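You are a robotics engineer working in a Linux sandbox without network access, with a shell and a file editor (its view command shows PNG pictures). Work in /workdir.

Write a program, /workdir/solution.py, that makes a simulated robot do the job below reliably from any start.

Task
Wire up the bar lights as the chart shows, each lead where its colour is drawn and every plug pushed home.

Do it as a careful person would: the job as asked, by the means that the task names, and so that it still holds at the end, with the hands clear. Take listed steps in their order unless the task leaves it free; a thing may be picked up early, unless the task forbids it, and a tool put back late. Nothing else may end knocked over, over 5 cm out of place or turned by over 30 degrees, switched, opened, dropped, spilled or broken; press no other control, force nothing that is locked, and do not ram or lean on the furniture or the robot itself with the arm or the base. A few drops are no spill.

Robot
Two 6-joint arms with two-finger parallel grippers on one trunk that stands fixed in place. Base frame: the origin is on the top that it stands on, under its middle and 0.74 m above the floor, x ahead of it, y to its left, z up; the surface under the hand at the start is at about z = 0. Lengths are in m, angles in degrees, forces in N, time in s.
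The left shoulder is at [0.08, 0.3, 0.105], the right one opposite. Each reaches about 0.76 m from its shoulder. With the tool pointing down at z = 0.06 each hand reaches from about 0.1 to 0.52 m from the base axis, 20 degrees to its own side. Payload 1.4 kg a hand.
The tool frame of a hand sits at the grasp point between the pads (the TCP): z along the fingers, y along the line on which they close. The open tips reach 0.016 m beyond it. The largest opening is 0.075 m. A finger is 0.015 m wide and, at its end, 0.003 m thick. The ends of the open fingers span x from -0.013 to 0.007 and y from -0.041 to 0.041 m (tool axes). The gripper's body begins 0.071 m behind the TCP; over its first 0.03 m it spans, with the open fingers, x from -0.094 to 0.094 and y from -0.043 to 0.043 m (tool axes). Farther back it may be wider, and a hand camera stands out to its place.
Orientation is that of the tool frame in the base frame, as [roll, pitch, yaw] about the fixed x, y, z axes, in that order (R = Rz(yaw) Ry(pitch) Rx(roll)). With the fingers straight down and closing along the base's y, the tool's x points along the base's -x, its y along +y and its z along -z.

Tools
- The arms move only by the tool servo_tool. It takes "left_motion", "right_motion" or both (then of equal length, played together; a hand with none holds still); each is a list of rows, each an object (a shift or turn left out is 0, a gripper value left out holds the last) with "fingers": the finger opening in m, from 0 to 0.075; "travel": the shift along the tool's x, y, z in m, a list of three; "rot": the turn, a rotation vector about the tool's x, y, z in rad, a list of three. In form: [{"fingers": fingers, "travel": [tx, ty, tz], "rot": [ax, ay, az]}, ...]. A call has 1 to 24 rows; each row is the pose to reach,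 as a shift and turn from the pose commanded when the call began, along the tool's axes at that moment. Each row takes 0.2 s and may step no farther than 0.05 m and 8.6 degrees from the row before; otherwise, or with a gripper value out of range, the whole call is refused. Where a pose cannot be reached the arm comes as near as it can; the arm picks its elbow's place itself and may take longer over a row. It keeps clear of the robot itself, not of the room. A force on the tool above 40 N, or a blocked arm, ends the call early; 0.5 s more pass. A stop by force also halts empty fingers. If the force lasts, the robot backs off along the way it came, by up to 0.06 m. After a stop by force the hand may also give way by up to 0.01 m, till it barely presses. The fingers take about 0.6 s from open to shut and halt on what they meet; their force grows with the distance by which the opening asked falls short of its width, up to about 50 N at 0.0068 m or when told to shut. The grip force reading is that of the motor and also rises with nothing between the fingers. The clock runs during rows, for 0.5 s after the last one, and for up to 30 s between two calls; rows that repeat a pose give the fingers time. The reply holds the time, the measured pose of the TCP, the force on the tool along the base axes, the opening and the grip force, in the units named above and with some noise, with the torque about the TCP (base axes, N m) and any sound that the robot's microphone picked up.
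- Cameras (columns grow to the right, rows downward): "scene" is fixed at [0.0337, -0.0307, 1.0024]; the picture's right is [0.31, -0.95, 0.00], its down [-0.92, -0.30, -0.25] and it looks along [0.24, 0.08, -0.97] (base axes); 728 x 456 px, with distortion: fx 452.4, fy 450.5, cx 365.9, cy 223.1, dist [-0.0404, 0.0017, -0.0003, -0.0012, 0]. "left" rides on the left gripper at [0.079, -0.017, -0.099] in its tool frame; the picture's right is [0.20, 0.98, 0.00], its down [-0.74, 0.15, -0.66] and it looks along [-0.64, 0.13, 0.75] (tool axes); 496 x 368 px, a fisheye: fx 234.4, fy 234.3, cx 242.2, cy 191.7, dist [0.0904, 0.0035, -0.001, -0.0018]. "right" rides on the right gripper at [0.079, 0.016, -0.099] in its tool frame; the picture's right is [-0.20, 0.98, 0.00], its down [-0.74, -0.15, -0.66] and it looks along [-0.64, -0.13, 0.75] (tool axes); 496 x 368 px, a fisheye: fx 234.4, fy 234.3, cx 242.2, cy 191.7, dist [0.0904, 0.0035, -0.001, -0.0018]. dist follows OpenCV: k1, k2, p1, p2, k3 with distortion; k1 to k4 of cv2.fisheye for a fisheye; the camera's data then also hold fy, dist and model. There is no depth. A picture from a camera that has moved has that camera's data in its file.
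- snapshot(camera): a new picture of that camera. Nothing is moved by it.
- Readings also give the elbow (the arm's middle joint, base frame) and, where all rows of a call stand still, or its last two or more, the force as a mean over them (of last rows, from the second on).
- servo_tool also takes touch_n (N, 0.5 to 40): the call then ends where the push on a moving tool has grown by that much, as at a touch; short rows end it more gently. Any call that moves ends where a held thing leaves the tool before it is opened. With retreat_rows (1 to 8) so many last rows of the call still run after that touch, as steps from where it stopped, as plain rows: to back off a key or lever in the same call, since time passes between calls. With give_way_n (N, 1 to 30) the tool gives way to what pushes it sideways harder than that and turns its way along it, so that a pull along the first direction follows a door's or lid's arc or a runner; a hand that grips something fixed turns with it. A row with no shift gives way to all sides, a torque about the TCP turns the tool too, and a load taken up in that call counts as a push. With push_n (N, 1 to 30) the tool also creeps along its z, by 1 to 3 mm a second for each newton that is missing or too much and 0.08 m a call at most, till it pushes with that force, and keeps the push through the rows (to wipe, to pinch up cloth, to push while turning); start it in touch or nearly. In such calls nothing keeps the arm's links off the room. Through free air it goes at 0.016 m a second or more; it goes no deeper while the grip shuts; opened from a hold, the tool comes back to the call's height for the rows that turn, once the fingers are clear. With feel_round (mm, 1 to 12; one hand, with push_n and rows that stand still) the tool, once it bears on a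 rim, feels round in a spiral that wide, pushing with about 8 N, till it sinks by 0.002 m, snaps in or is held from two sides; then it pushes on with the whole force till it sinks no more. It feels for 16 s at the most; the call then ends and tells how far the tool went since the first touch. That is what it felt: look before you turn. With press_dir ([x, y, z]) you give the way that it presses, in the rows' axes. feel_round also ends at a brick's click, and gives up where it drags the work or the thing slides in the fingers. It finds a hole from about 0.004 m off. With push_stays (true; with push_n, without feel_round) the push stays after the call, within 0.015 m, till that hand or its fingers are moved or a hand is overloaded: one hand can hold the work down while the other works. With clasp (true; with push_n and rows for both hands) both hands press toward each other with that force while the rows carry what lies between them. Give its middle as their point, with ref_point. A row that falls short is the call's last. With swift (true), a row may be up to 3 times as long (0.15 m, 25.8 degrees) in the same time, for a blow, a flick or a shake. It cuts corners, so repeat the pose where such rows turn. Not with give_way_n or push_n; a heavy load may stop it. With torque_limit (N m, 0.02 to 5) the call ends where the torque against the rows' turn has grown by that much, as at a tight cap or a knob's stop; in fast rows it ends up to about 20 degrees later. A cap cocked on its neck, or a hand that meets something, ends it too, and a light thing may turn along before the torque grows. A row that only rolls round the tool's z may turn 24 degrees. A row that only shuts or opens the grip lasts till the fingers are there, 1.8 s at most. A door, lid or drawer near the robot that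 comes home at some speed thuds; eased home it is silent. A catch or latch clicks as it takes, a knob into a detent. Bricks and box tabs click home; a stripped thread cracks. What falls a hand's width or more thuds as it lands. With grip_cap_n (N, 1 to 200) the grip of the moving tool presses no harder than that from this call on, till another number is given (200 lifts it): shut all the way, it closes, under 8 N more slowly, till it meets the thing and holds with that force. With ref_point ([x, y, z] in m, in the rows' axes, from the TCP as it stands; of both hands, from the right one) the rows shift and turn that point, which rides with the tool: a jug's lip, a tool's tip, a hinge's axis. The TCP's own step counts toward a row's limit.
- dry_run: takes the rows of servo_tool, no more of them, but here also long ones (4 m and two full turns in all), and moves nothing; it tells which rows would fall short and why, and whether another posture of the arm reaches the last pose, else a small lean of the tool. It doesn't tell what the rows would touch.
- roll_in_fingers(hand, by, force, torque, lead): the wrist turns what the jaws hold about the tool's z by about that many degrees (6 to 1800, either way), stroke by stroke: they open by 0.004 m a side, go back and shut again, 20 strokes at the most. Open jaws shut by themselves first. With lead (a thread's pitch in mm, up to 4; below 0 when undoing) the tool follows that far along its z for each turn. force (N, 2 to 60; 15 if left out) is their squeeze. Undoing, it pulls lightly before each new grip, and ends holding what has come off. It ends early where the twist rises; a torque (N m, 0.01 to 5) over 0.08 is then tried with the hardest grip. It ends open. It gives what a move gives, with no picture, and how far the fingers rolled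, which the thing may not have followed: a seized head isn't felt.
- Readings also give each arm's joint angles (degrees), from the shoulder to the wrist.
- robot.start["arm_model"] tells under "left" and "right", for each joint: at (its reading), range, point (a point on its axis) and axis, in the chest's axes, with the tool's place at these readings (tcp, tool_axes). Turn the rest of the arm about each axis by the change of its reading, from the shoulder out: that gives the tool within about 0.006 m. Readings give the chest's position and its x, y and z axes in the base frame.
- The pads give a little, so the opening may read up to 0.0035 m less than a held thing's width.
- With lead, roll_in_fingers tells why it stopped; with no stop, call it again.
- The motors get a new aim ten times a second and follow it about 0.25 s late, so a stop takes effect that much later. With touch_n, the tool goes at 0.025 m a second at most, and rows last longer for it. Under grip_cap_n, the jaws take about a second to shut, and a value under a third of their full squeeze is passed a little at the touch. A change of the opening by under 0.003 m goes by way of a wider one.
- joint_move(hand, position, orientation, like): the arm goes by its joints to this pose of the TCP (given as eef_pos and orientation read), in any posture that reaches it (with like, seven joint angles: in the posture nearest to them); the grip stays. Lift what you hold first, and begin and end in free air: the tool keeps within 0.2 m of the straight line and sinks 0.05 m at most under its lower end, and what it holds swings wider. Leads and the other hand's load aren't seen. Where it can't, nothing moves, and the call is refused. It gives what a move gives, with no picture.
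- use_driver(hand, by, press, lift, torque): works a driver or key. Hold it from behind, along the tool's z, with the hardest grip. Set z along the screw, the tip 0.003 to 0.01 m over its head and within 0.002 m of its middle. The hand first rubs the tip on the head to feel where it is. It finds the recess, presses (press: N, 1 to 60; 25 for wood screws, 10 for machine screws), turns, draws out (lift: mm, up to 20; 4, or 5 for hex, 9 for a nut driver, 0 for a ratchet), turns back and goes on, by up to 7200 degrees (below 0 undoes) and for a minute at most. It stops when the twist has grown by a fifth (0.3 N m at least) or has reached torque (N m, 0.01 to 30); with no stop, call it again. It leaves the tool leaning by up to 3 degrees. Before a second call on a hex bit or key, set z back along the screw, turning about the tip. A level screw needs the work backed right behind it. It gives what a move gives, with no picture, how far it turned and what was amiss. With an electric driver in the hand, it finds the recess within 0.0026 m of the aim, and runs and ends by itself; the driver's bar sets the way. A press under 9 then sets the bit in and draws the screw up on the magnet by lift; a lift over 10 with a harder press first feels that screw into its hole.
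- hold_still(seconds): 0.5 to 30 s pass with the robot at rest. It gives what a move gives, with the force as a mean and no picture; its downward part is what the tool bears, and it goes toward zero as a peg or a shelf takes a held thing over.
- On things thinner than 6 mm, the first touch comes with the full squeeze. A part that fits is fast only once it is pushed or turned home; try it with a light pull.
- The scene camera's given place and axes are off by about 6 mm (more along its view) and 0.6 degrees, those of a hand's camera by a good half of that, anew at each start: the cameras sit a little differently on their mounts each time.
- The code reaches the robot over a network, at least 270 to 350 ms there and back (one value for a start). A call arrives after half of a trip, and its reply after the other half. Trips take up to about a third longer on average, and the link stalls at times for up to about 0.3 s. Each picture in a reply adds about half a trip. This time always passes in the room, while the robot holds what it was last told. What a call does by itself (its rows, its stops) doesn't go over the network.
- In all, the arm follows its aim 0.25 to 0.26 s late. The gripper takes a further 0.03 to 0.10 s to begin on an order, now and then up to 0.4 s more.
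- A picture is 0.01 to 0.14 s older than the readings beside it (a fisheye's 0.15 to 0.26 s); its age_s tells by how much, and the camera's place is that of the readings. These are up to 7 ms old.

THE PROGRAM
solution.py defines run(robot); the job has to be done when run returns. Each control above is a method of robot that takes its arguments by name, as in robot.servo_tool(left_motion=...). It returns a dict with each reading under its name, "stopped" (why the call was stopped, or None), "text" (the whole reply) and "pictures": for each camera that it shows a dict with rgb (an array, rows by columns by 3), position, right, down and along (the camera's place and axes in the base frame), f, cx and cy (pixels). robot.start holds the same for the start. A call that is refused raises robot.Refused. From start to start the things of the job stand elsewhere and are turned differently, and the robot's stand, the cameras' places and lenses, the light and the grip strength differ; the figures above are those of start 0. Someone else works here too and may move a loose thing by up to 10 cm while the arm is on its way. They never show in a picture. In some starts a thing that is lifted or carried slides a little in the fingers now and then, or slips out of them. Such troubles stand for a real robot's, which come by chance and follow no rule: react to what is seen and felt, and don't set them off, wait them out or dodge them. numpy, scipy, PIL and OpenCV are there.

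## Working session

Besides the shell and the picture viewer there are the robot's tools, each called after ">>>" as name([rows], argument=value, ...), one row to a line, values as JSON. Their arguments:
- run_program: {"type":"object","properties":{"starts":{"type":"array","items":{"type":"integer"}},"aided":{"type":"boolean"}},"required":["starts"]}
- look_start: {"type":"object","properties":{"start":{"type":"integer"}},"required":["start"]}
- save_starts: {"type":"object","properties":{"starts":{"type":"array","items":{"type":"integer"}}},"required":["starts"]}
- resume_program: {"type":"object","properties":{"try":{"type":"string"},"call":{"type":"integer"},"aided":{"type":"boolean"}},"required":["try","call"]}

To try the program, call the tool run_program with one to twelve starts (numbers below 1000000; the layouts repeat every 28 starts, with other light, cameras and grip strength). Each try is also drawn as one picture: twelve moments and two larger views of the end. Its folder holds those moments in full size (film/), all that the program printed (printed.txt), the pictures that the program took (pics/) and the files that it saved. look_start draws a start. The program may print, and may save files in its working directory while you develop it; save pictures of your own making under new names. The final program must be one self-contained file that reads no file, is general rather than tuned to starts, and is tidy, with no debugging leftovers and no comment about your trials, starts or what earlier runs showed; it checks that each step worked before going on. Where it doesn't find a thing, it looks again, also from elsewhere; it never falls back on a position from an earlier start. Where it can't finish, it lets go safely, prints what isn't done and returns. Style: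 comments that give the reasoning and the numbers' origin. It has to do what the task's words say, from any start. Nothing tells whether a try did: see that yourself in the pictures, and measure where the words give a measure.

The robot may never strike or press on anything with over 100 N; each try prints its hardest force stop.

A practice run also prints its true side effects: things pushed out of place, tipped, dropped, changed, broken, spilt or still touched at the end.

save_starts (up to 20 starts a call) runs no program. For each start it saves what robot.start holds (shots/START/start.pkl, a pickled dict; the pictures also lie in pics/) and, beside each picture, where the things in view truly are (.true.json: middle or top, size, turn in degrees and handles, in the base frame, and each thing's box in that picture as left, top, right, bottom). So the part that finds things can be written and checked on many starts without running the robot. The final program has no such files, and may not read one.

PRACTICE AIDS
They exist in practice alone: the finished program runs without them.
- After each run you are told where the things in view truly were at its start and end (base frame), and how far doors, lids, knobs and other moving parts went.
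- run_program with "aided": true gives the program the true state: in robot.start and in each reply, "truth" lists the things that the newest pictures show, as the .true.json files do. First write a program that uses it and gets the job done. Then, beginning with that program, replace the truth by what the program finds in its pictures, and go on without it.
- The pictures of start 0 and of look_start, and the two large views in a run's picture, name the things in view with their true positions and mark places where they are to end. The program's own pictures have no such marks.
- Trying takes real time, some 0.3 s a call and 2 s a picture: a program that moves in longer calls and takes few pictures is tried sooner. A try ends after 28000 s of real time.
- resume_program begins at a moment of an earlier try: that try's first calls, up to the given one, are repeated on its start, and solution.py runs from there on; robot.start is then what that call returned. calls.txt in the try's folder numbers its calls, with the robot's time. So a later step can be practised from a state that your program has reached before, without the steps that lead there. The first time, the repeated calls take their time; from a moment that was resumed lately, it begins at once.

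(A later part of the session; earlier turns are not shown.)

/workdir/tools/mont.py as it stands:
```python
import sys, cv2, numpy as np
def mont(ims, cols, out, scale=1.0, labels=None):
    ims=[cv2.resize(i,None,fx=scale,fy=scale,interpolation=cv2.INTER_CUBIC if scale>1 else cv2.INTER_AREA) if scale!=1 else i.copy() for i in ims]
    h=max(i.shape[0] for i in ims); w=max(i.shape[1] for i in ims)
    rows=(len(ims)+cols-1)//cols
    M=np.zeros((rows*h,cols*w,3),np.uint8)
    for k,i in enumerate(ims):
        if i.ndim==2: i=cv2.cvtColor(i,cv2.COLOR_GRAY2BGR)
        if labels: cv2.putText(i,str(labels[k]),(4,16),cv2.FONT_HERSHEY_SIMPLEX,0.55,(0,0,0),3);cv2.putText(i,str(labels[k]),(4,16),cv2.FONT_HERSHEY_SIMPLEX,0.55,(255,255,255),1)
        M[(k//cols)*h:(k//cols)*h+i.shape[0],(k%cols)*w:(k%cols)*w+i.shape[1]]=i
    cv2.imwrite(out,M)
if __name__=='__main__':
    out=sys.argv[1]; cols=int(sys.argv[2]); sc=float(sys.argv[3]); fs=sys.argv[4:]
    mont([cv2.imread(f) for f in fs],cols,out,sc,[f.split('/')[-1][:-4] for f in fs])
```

View /workdir/v/s0.png

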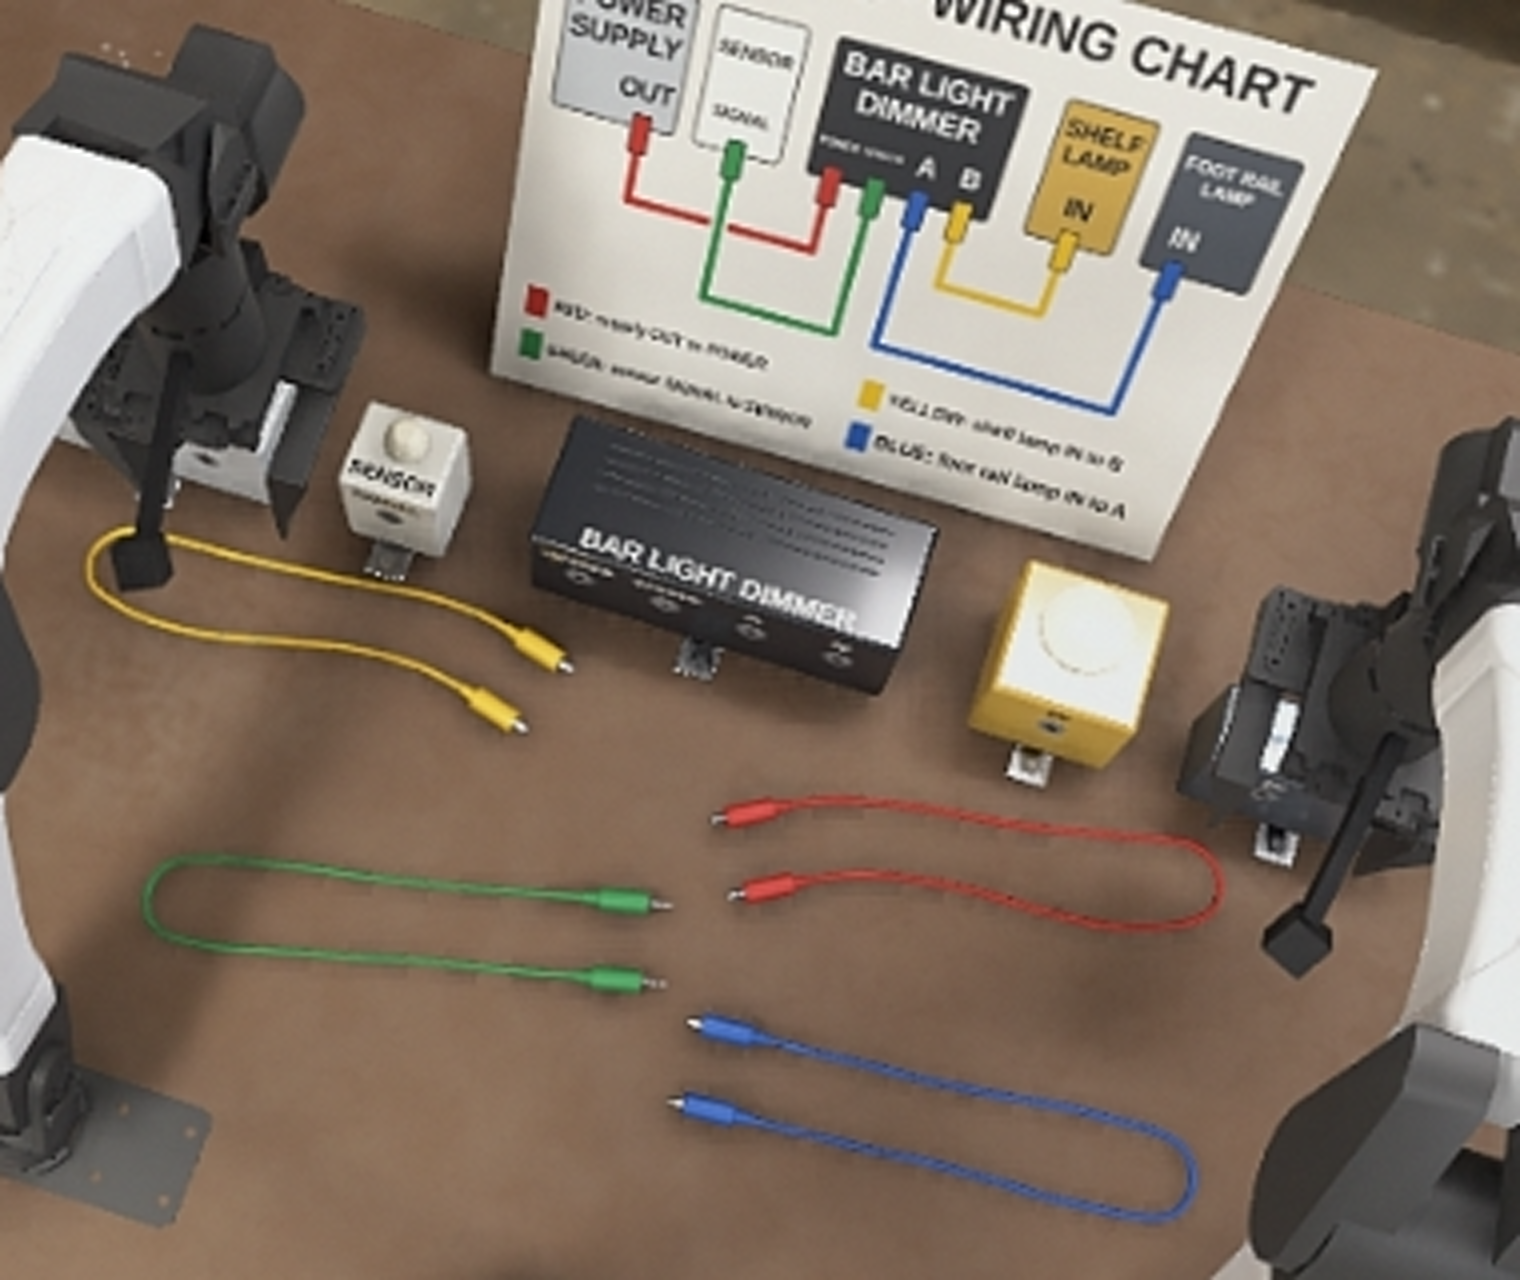

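View /workdir/v/sc0.png

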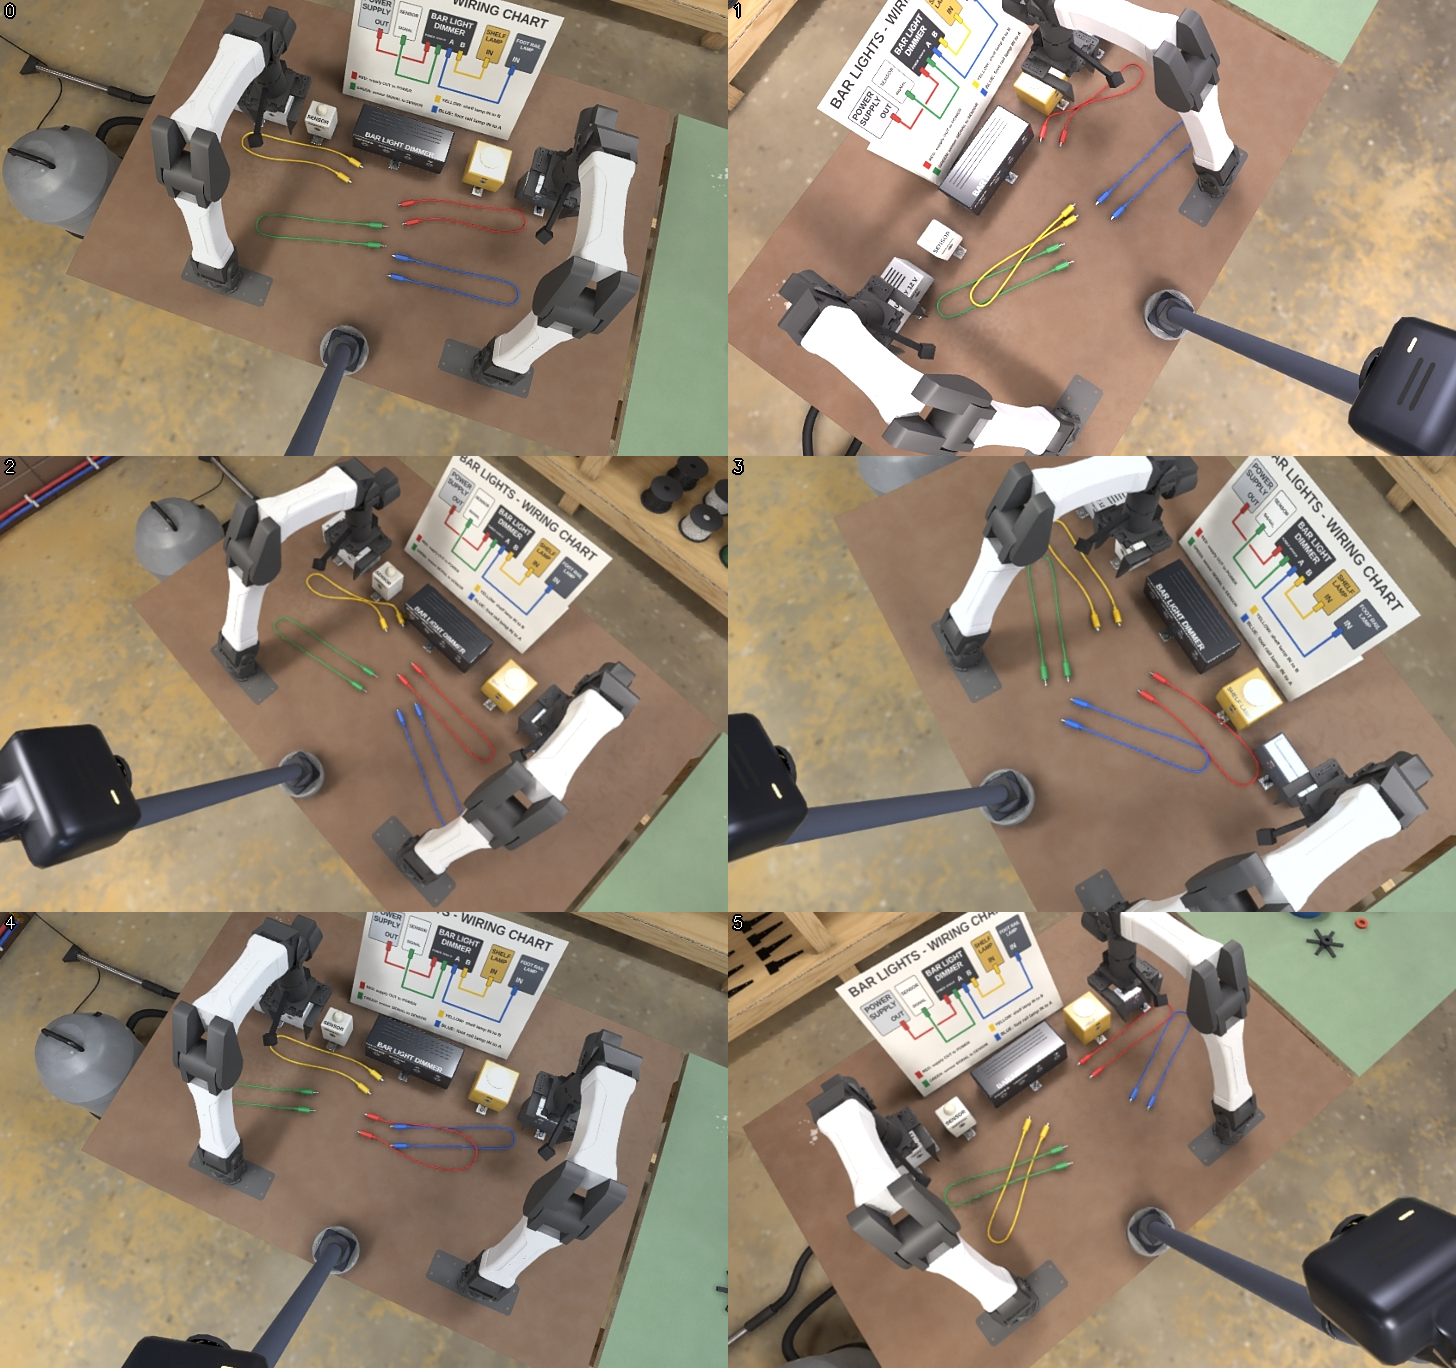

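View /workdir/v/sc6.png

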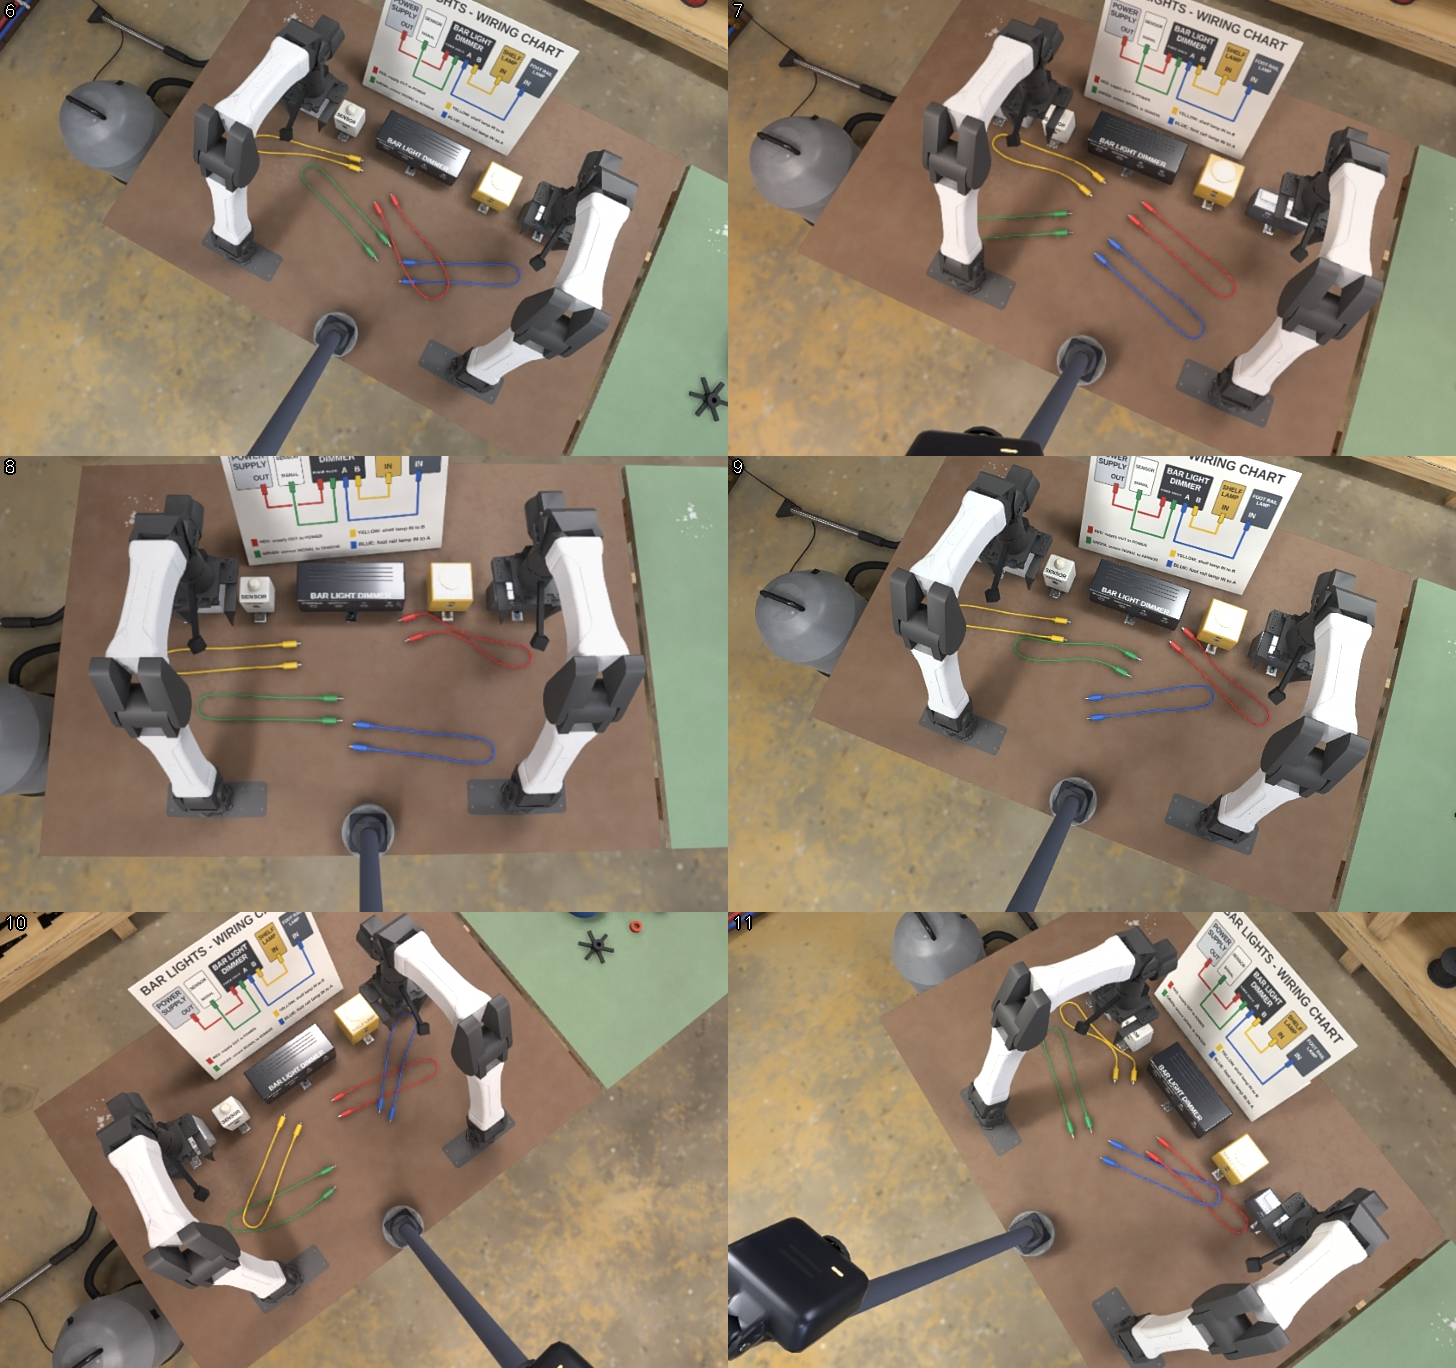

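```bash
cd /workdir; cat > tools/geo.py <<'E'
import numpy as np, cv2, pickle, json
def proj(cam,P):
    P=np.asarray(P,float); sh=P.shape[:-1]; d=P.reshape(-1,3)-np.asarray(cam['position'])
    x=d@np.asarray(cam['right']); y=d@np.asarray(cam['down']); z=d@np.asarray(cam['along'])
    k=cam['dist']
    if cam['model']=='fisheye':
        r=np.hypot(x,y)+1e-12; th=np.arctan2(r,z); t2=th*th
        td=th*(1+k[0]*t2+k[1]*t2**2+k[2]*t2**3+k[3]*t2**4)
        u=td*x/r; v=td*y/r
    else:
        a=x/z;b=y/z;r2=a*a+b*b; g=1+k[0]*r2+k[1]*r2*r2+k[4]*r2**3
        u=a*g+2*k[2]*a*b+k[3]*(r2+2*a*a); v=b*g+k[2]*(r2+2*b*b)+2*k[3]*a*b
    return np.stack([u*cam['f']+cam['cx'],v*cam['fy']+cam['cy']],-1).reshape(sh+(2,))
def rays(cam,uv):
    uv=np.asarray(uv,float).reshape(-1,1,2)
    K=np.array([[cam['f'],0,cam['cx']],[0,cam['fy'],cam['cy']],[0,0,1]])
    if cam['model']=='fisheye': n=cv2.fisheye.undistortPoints(uv,K,np.asarray(cam['dist'],float))
    else: n=cv2.undistortPoints(uv,K,np.asarray(cam['dist'],float))
    n=n.reshape(-1,2)
    d=n[:,:1]*np.asarray(cam['right'])+n[:,1:]*np.asarray(cam['down'])+np.asarray(cam['along'])
    return d/np.linalg.norm(d,axis=1,keepdims=True)
def onz(cam,uv,z):
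    d=rays(cam,uv); p=np.asarray(cam['position']); return p+d*((z-p[2])/d[:,2])[:,None]
def ortho(cam,z=0,xr=(0.0,0.7),yr=(-0.45,0.45),res=0.0015):
    xs=np.arange(xr[1],xr[0],-res); ys=np.arange(yr[1],yr[0],-res)
    X,Y=np.meshgrid(xs,ys,indexing='ij')
    uv=proj(cam,np.stack([X,Y,np.full_like(X,z)],-1)).astype(np.float32)
    return cv2.remap(cam['rgb'],uv[...,0],uv[...,1],cv2.INTER_CUBIC)
def start(i): return pickle.load(open(f'/workdir/shots/{i}/start.pkl','rb'))
def truth(i): return json.load(open(f'/workdir/shots/{i}/pics/000_scene.true.json'))['things']
E
python3 - <<'E'
import sys; sys.path.insert(0,'tools')
from mont import *
from geo import *
for a in range(0,28,14):
    r=list(range(a,a+14))+([28,29] if a else [])
    mont([ortho(start(i)['pictures']['scene'],xr=(0.05,0.8),res=0.002)[...,::-1] for i in r],4,f'v/or{a}.png',1.0,r)
for i in range(30):
    t=truth(i); s=start(i)
    print(i,[ (x['centre'],x['yaw']) for x in t if x['name']=='wiring chart'], np.round(s['pictures']['scene']['position'],2), s['left_eef_pos'],s['right_eef_pos'], s['chest position'], set(x['name'] for x in t if 'plug' not in x['name'] and 'lead' not in x['name']))
E
```

```text
0 [([0.678, 0.002, 0.133], -89.0)] [ 0.03 -0.03  1.  ] [0.3946, 0.2967, 0.1217] [0.3985, -0.2967, 0.1268] [0.0, 0.0, 0.1049] {'wiring chart'}
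1 [([0.675, -0.17, 0.133], -84.0)] [0.12 0.08 1.04] [0.397, 0.2967, 0.1021] [0.3973, -0.2966, 0.118] [0.0, 0.0, 0.1051] {'wiring chart'}
2 [([0.69, 0.07, 0.133], -90.0)] [ 0.03 -0.18  0.99] [0.397, 0.2967, 0.11] [0.3972, -0.297, 0.1186] [-0.0, 0.0, 0.1051] {'wiring chart'}
3 [([0.674, 0.089, 0.133], -92.0)] [ 0.09 -0.16  1.04] [0.3973, 0.2968, 0.1028] [0.397, -0.2964, 0.1185] [-0.0001, -0.0001, 0.105] {'wiring chart'}
4 [([0.673, 0.029, 0.133], -88.0)] [ 0.03 -0.05  0.99] [0.3969, 0.2966, 0.1095] [0.3976, -0.2964, 0.1177] [-0.0, 0.0002, 0.105] {'wiring chart'}
5 [([0.677, -0.005, 0.133], -92.0)] [0.   0.14 0.97] [0.3977, 0.2962, 0.0977] [0.3979, -0.2973, 0.1202] [-0.0001, -0.0, 0.105] {'wiring chart'}
6 [([0.686, 0.041, 0.133], -90.0)] [ 0.1  -0.03  1.02] [0.3969, 0.2966, 0.1096] [0.3976, -0.2968, 0.1178] [-0.0, 0.0001, 0.1049] {'wiring chart'}
7 [([0.68, 0.049, 0.133], -92.0)] [-0.   -0.04  1.02] [0.3972, 0.2962, 0.11] [0.398, -0.2969, 0.118] [0.0, -0.0, 0.105] {'wiring chart'}
8 [([0.672, 0.051, 0.133], -85.0)] [0.12 0.02 1.01] [0.3983, 0.2965, 0.1088] [0.3982, -0.297, 0.1174] [-0.0001, -0.0001, 0.105] {'wiring chart'}
9 [([0.681, 0.012, 0.133], -87.0)] [ 0.07 -0.03  1.  ] [0.397, 0.2969, 0.1105] [0.3973, -0.2967, 0.1188] [-0.0003, -0.0001, 0.1048] {'wiring chart'}
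10 [([0.687, -0.045, 0.133], -89.0)] [0.14 0.02 1.01] [0.3974, 0.2971, 0.1095] [0.3979, -0.2966, 0.1175] [0.0001, 0.0002, 0.1048] {'wiring chart'}
11 [([0.685, 0.142, 0.133], -91.0)] [ 0.11 -0.09  1.04] [0.3975, 0.2966, 0.1071] [0.3975, -0.2967, 0.1174] [-0.0001, 0.0001, 0.1051] {'wiring chart'}
12 [([0.675, 0.018, 0.133], -88.0)] [ 0.03 -0.1   0.98] [0.3975, 0.2968, 0.1113] [0.395, -0.2966, 0.1202] [0.0001, -0.0, 0.1052] {'wiring chart'}
13 [([0.671, 0.052, 0.133], -89.0)] [-0.01 -0.11  0.98] [0.397, 0.2963, 0.1096] [0.3976, -0.2967, 0.1182] [0.0001, 0.0, 0.1051] {'wiring chart'}
14 [([0.669, -0.065, 0.133], -89.0)] [-0.07 -0.19  1.34] [0.3984, 0.2965, 0.1105] [0.3974, -0.297, 0.119] [0.0, 0.0, 0.105] {'wiring chart'}
15 [([0.683, -0.016, 0.133], -90.0)] [ 0.1  -0.01  1.03] [0.3964, 0.2967, 0.11] [0.3977, -0.2965, 0.1179] [-0.0001, 0.0001, 0.105] {'wiring chart'}
16 [([0.677, 0.013, 0.133], -91.0)] [0.13 0.03 1.02] [0.3975, 0.2962, 0.1067] [0.3977, -0.2968, 0.1175] [0.0001, -0.0, 0.1051] {'wiring chart'}
17 [([0.68, 0.084, 0.133], -91.0)] [-0.01  0.03  0.98] [0.3989, 0.2965, 0.116] [0.397, -0.2965, 0.1186] [-0.0, -0.0001, 0.105] {'wiring chart'}
18 [([0.674, 0.007, 0.133], -92.0)] [ 0.01 -0.07  1.  ] [0.3975, 0.2966, 0.1099] [0.3975, -0.2961, 0.1173] [0.0002, -0.0, 0.1053] {'wiring chart'}
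19 [([0.69, 0.011, 0.133], -89.0)] [-0.05  0.73  0.45] [0.3983, 0.299, 0.1161] [0.3981, -0.2969, 0.1181] [-0.0, -0.0001, 0.1049] {'wiring chart'}
20 [([0.686, 0.054, 0.133], -92.0)] [-0.01 -0.03  1.  ] [0.3973, 0.2967, 0.1086] [0.3982, -0.2974, 0.1169] [0.0001, -0.0002, 0.105] {'wiring chart'}
21 [([0.658, 0.084, 0.133], -85.0)] [-0.15 -0.01  1.3 ] [0.3987, 0.2967, 0.1119] [0.3959, -0.2967, 0.1201] [-0.0001, 0.0002, 0.1048] {'wiring chart'}
22 [([0.688, 0.083, 0.133], -91.0)] [ 0.08 -0.02  1.02] [0.3976, 0.2966, 0.1095] [0.3975, -0.2967, 0.1179] [0.0, 0.0, 0.1051] {'wiring chart'}
23 [([0.676, 0.023, 0.133], -89.0)] [-0.01  0.12  1.  ] [0.3971, 0.2966, 0.1095] [0.3978, -0.2967, 0.1178] [-0.0002, -0.0001, 0.1051] {'wiring chart'}
24 [([0.666, 0.03, 0.133], -89.0)] [ 0.1  -0.02  1.02] [0.3965, 0.2966, 0.1064] [0.3979, -0.2966, 0.1164] [-0.0, -0.0, 0.1049] {'wiring chart'}
25 [([0.678, 0.08, 0.133], -89.0)] [ 0.16 -0.07  1.05] [0.3967, 0.2965, 0.1097] [0.3981, -0.2967, 0.1175] [0.0, 0.0001, 0.105] {'wiring chart'}
26 [([0.655, 0.224, 0.133], -82.0)] [-0.13 -1.04  0.42] [0.3981, 0.2965, 0.1097] [0.3974, -0.2965, 0.1182] [0.0, -0.0002, 0.105] {'wiring chart'}
27 [([0.67, -0.013, 0.133], -84.0)] [-0.03  0.05  0.97] [0.3968, 0.2964, 0.1098] [0.3968, -0.2966, 0.1185] [0.0001, -0.0002, 0.1051] {'wiring chart'}
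28 [([0.678, 0.002, 0.133], -89.0)] [-0.02  0.62  1.17] [0.3946, 0.2968, 0.1215] [0.3986, -0.2964, 0.1269] [0.0001, 0.0001, 0.105] {'wiring chart'}
29 [([0.675, -0.17, 0.133], -84.0)] [-0.16  0.4   0.78] [0.3969, 0.2965, 0.1019] [0.3973, -0.2966, 0.1182] [-0.0001, -0.0001, 0.1051] {'wiring chart'}
```

View /workdir/v/or0.png

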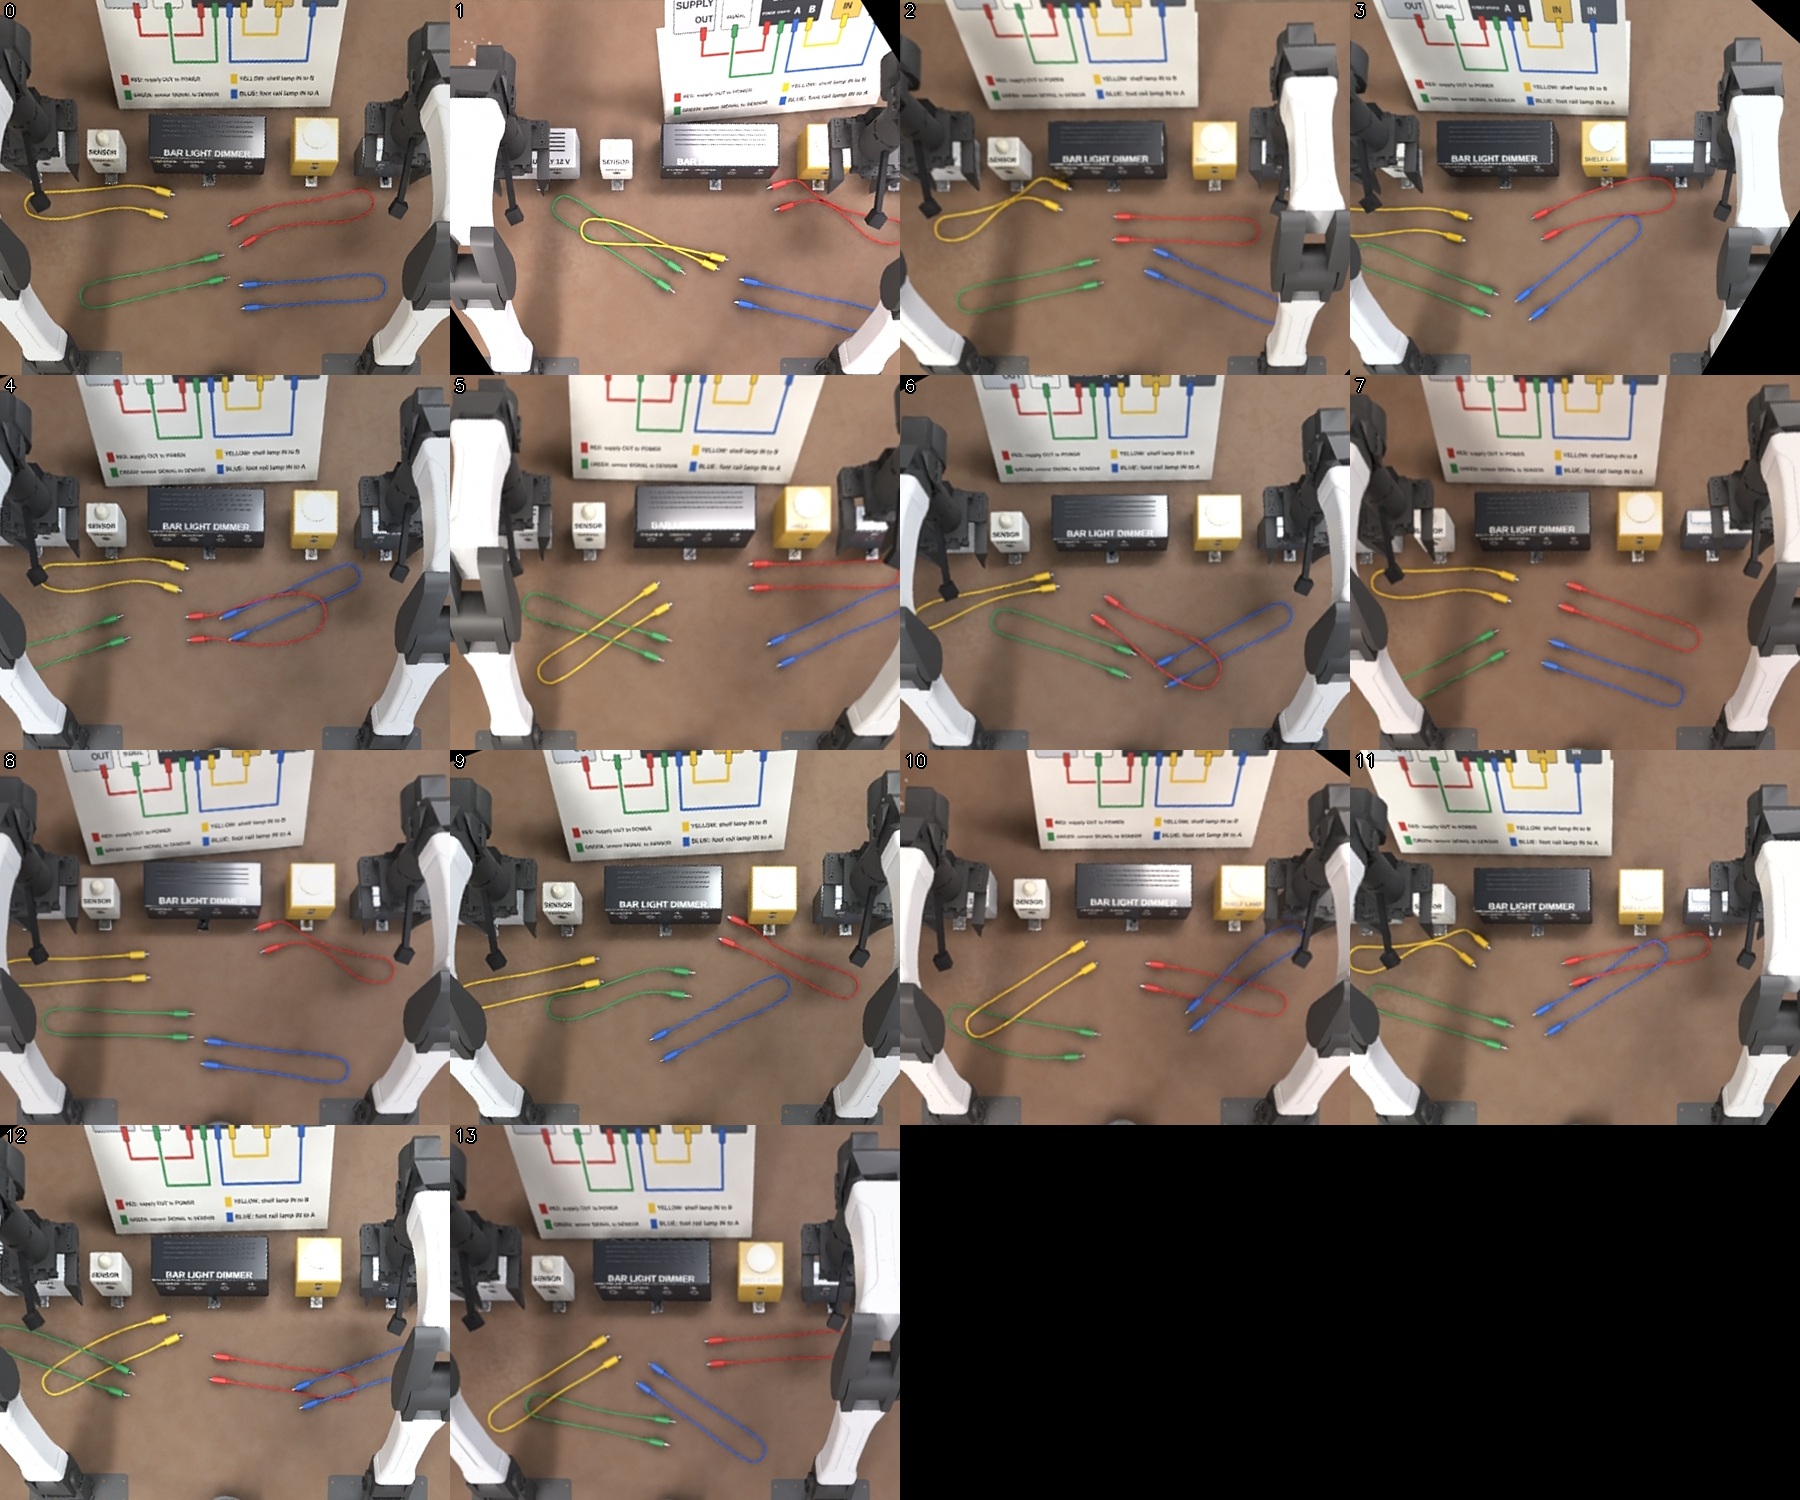

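View /workdir/v/or14.png

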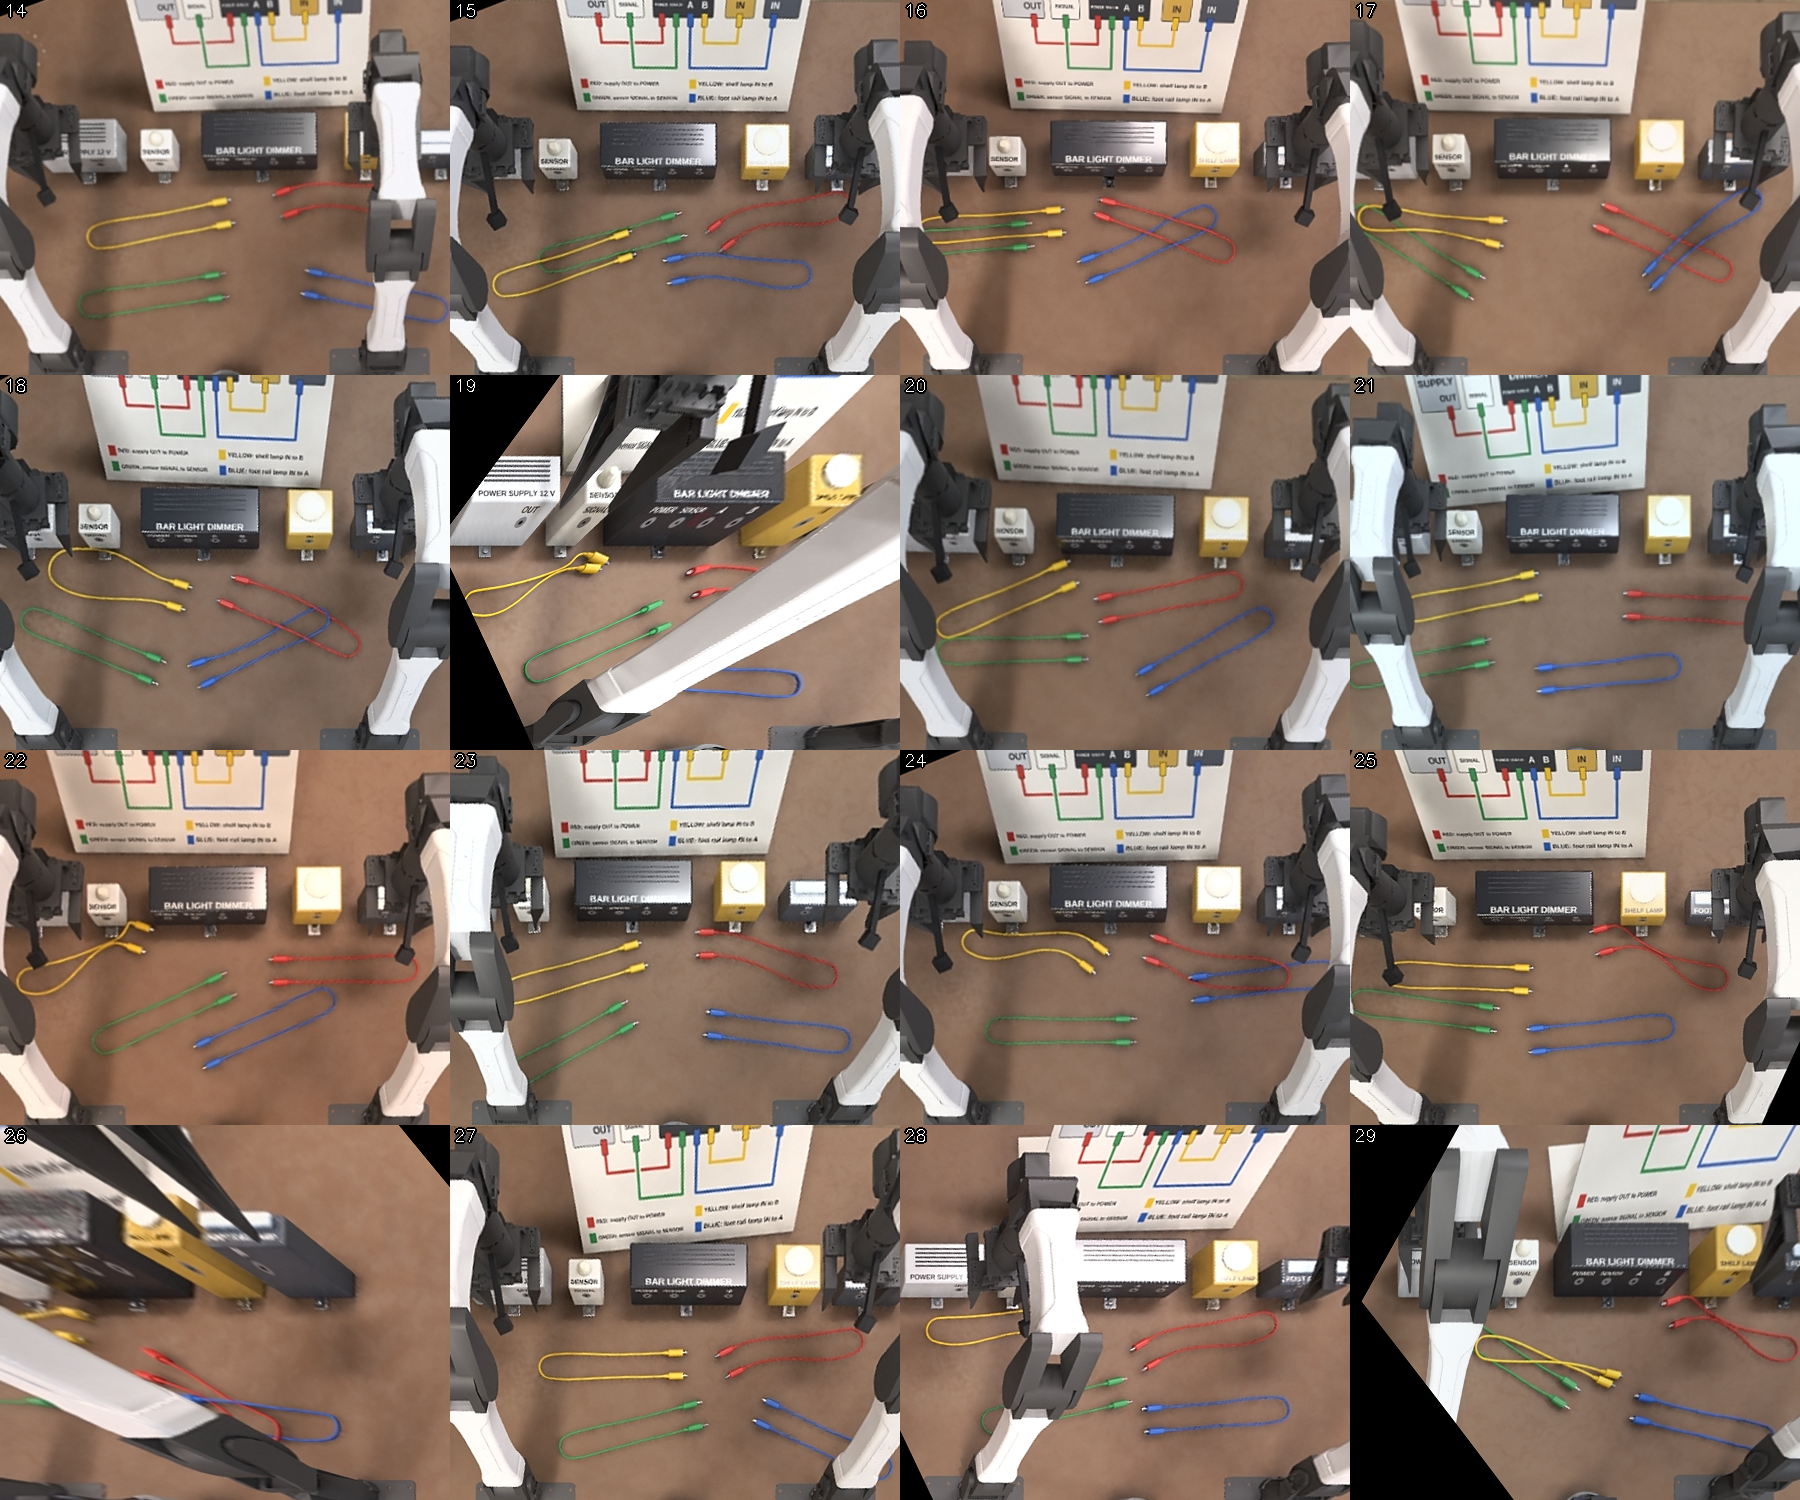

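```bash
cd /workdir; cat > solution.py <<'E'
import numpy as np, time, pickle, os, sys
def run(robot):
    print(os.getcwd(), sys.version, [a for a in dir(robot) if not a.startswith('_')])
    print('truth' in robot.start)
    def show(n,r,t0):
        print('=====',n,'real',round(time.time()-t0,2)); print(r['text']); print([k for k in r.keys()], list(r.get('pictures',{}).keys()))
    t0=time.time(); r=robot.servo_tool(left_motion=[{'travel':[0,0,-0.03]},{'travel':[0,0,-0.06]}]); show('up',r,t0)
    t0=time.time(); r=robot.servo_tool(left_motion=[{'travel':[0.04*i,0,0]} for i in range(1,4)],right_motion=[{'travel':[0.04*i,0,-0.02*i]} for i in range(1,4)]); show('back',r,t0)
    t0=time.time(); r=robot.hold_still(seconds=1.0); show('hold',r,t0)
    t0=time.time(); r=robot.snapshot(camera='left'); show('snap',r,t0)
    t0=time.time(); r=robot.dry_run(left_motion=[{'travel':[-0.3,-0.3,0.1]}]); show('dry',r,t0)
    t0=time.time(); r=robot.joint_move(hand='left',position=[0.3,0.15,0.12],orientation=[180,0,180]); show('jm',r,t0)
    t0=time.time(); r=robot.snapshot(camera='left'); show('snap',r,t0)
    t0=time.time(); r=robot.joint_move(hand='right',position=[0.3,-0.15,0.12],orientation=[180,0,180]); show('jm',r,t0)
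    t0=time.time(); r=robot.snapshot(camera='right'); show('snap',r,t0)
    t0=time.time(); r=robot.snapshot(camera='scene'); show('snap',r,t0)
    print(r.get('truth'))
E
```

```text
(no output)
```

>>> run_program(starts=[0], aided=true)

```text
start 0: the program ran to its end; ended at 9 s after 10 calls; force stops 0; side effects: none; picture: runs/004_start0/film.png
truly, at the start (base frame, m): red lead middle [0.38, -0.183, 0.002]; red plug middle [0.317, -0.052, 0.007], turned -176.0 degrees; red plug middle [0.356, -0.028, 0.007], turned 95.0 degrees; green lead middle [0.226, 0.167, 0.002]; green plug middle [0.238, 0.012, 0.007], turned -180.0 degrees; green plug middle [0.283, 0.022, 0.007], turned 18.0 degrees; yellow lead middle [0.393, 0.276, 0.002]; yellow plug middle [0.368, 0.132, 0.007], turned 150.0 degrees; yellow plug middle [0.413, 0.12, 0.007], turned 112.0 degrees; blue lead middle [0.221, -0.208, 0.002]; blue plug middle [0.184, -0.058, 0.007], turned 177.0 degrees; blue plug middle [0.23, -0.054, 0.007], turned 12.0 degrees; wiring chart middle [0.678, 0.002, 0.133], turned -89.0 degrees
truly, at the end (base frame, m): red lead middle [0.38, -0.183, 0.002]; red plug middle [0.317, -0.052, 0.007], turned -176.0 degrees; red plug middle [0.356, -0.028, 0.007], turned 95.0 degrees; green lead middle [0.226, 0.167, 0.002]; green plug middle [0.238, 0.012, 0.007], turned -180.0 degrees; green plug middle [0.283, 0.022, 0.007], turned 18.0 degrees; yellow lead middle [0.393, 0.276, 0.002]; yellow plug middle [0.368, 0.132, 0.007], turned 150.0 degrees; yellow plug middle [0.413, 0.12, 0.007], turned 112.0 degrees; blue lead middle [0.221, -0.208, 0.002]; blue plug middle [0.184, -0.058, 0.007], turned 177.0 degrees; blue plug middle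 [0.23, -0.054, 0.007], turned 12.0 degrees; wiring chart middle [0.678, 0.002, 0.133], turned -89.0 degrees
_eef_pos', 'left_orientation', 'left_force', 'left_moment', 'left_finger_gap', 'left_grip_force', 'left_joint angles', 'left_elbow', 'right_eef_pos', 'right_orientation', 'right_force', 'right_moment', 'right_finger_gap', 'right_grip_force', 'right_joint angles', 'right_elbow', 'chest position', 'chest axes', 'truth', 'pictures'] []
===== snap real 0.94
taken
['stopped', 'text', 'taken', 'truth', 'pictures'] ['right']
===== snap real 0.89
taken
['stopped', 'text', 'taken', 'truth', 'pictures'] ['scene']
[{'name': 'red lead', 'centre': [0.38, -0.183, 0.002], 'corners': [[0.367, -0.047, 0.006], [0.328, -0.07, 0.006], [0.387, -0.298, 0.002], [0.42, -0.288, 0.002]], 'top_z': 0.006}, {'name': 'red plug', 'centre': [0.317, -0.052, 0.007], 'size': [0.013, 0.013, 0.048], 'yaw': -176.0, 'tilt': 90, 'foot_top_z': [0.0, 0.013]}, {'name': 'red plug', 'centre': [0.356, -0.028, 0.007], 'size': [0.013, 0.013, 0.048], 'yaw': 95.0, 'tilt': 90, 'foot_top_z': [0.0, 0.013]}, {'name': 'green lead', 'centre': [0.226, 0.167, 0.002], 'corners': [[0.217, 0.281, 0.002], [0.183, 0.274, 0.002], [0.233, 0.035, 0.006], [0.278, 0.046, 0.006]], 'top_z': 0.006}, {'name': 'green plug', 'centre': [0.238, 0.012, 0.007], 'size': [0.013, 0.013, 0.052], 'yaw': -180.0, 'tilt': 90, 'foot_top_z': [0.0, 0.013]}, {'name': 'green plug', 'centre': [0.283, 0.022, 0.007], 'size': [0.013, 0.013, 0.052], 'yaw': 18.0, 'tilt': 90, 'foot_top_z': [0.0, 0.013]}, {'name': 'yellow lead', 'centre': [0.393, 0.276, 0.002], 'corners': [[0.399, 0.39, 0.002], [0.368, 0.388, 0.002], [0.374, 0.153, 0.006], [0.418, 0.141, 0.006]], 'top_z': 0.006}, {'name': 'yellow plug', 'centre': [0.368, 0.132, 0.007], 'size': [0.013, 0.013, 0.048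], 'yaw': 150.0, 'tilt': 90, 'foot_top_z': [0.0, 0.013]}, {'name': 'yellow plug', 'centre': [0.413, 0.12, 0.007], 'size': [0.013, 0.013, 0.048], 'yaw': 112.0, 'tilt': 90, 'foot_top_z': [0.0, 0.013]}, {'name': 'blue lead', 'centre': [0.221, -0.208, 0.002], 'corners': [[0.232, -0.076, 0.006], [0.186, -0.08, 0.006], [0.214, -0.322, 0.002], [0.248, -0.318, 0.002]], 'top_z': 0.006}, {'name': 'blue plug', 'centre': [0.184, -0.058, 0.007], 'size': [0.013, 0.013, 0.048], 'yaw': 177.0, 'tilt': 90, 'foot_top_z': [0.0, 0.013]}, {'name': 'blue plug', 'centre': [0.23, -0.054, 0.007], 'size': [0.013, 0.013, 0.048], 'yaw': 12.0, 'tilt': 90, 'foot_top_z': [0.0, 0.013]}, {'name': 'wiring chart', 'centre': [0.678, 0.002, 0.133], 'size': [0.42, 0.193, 0.265], 'yaw': -89.0, 'tilt': 0, 'foot_top_z': [0.0, 0.265]}]
```

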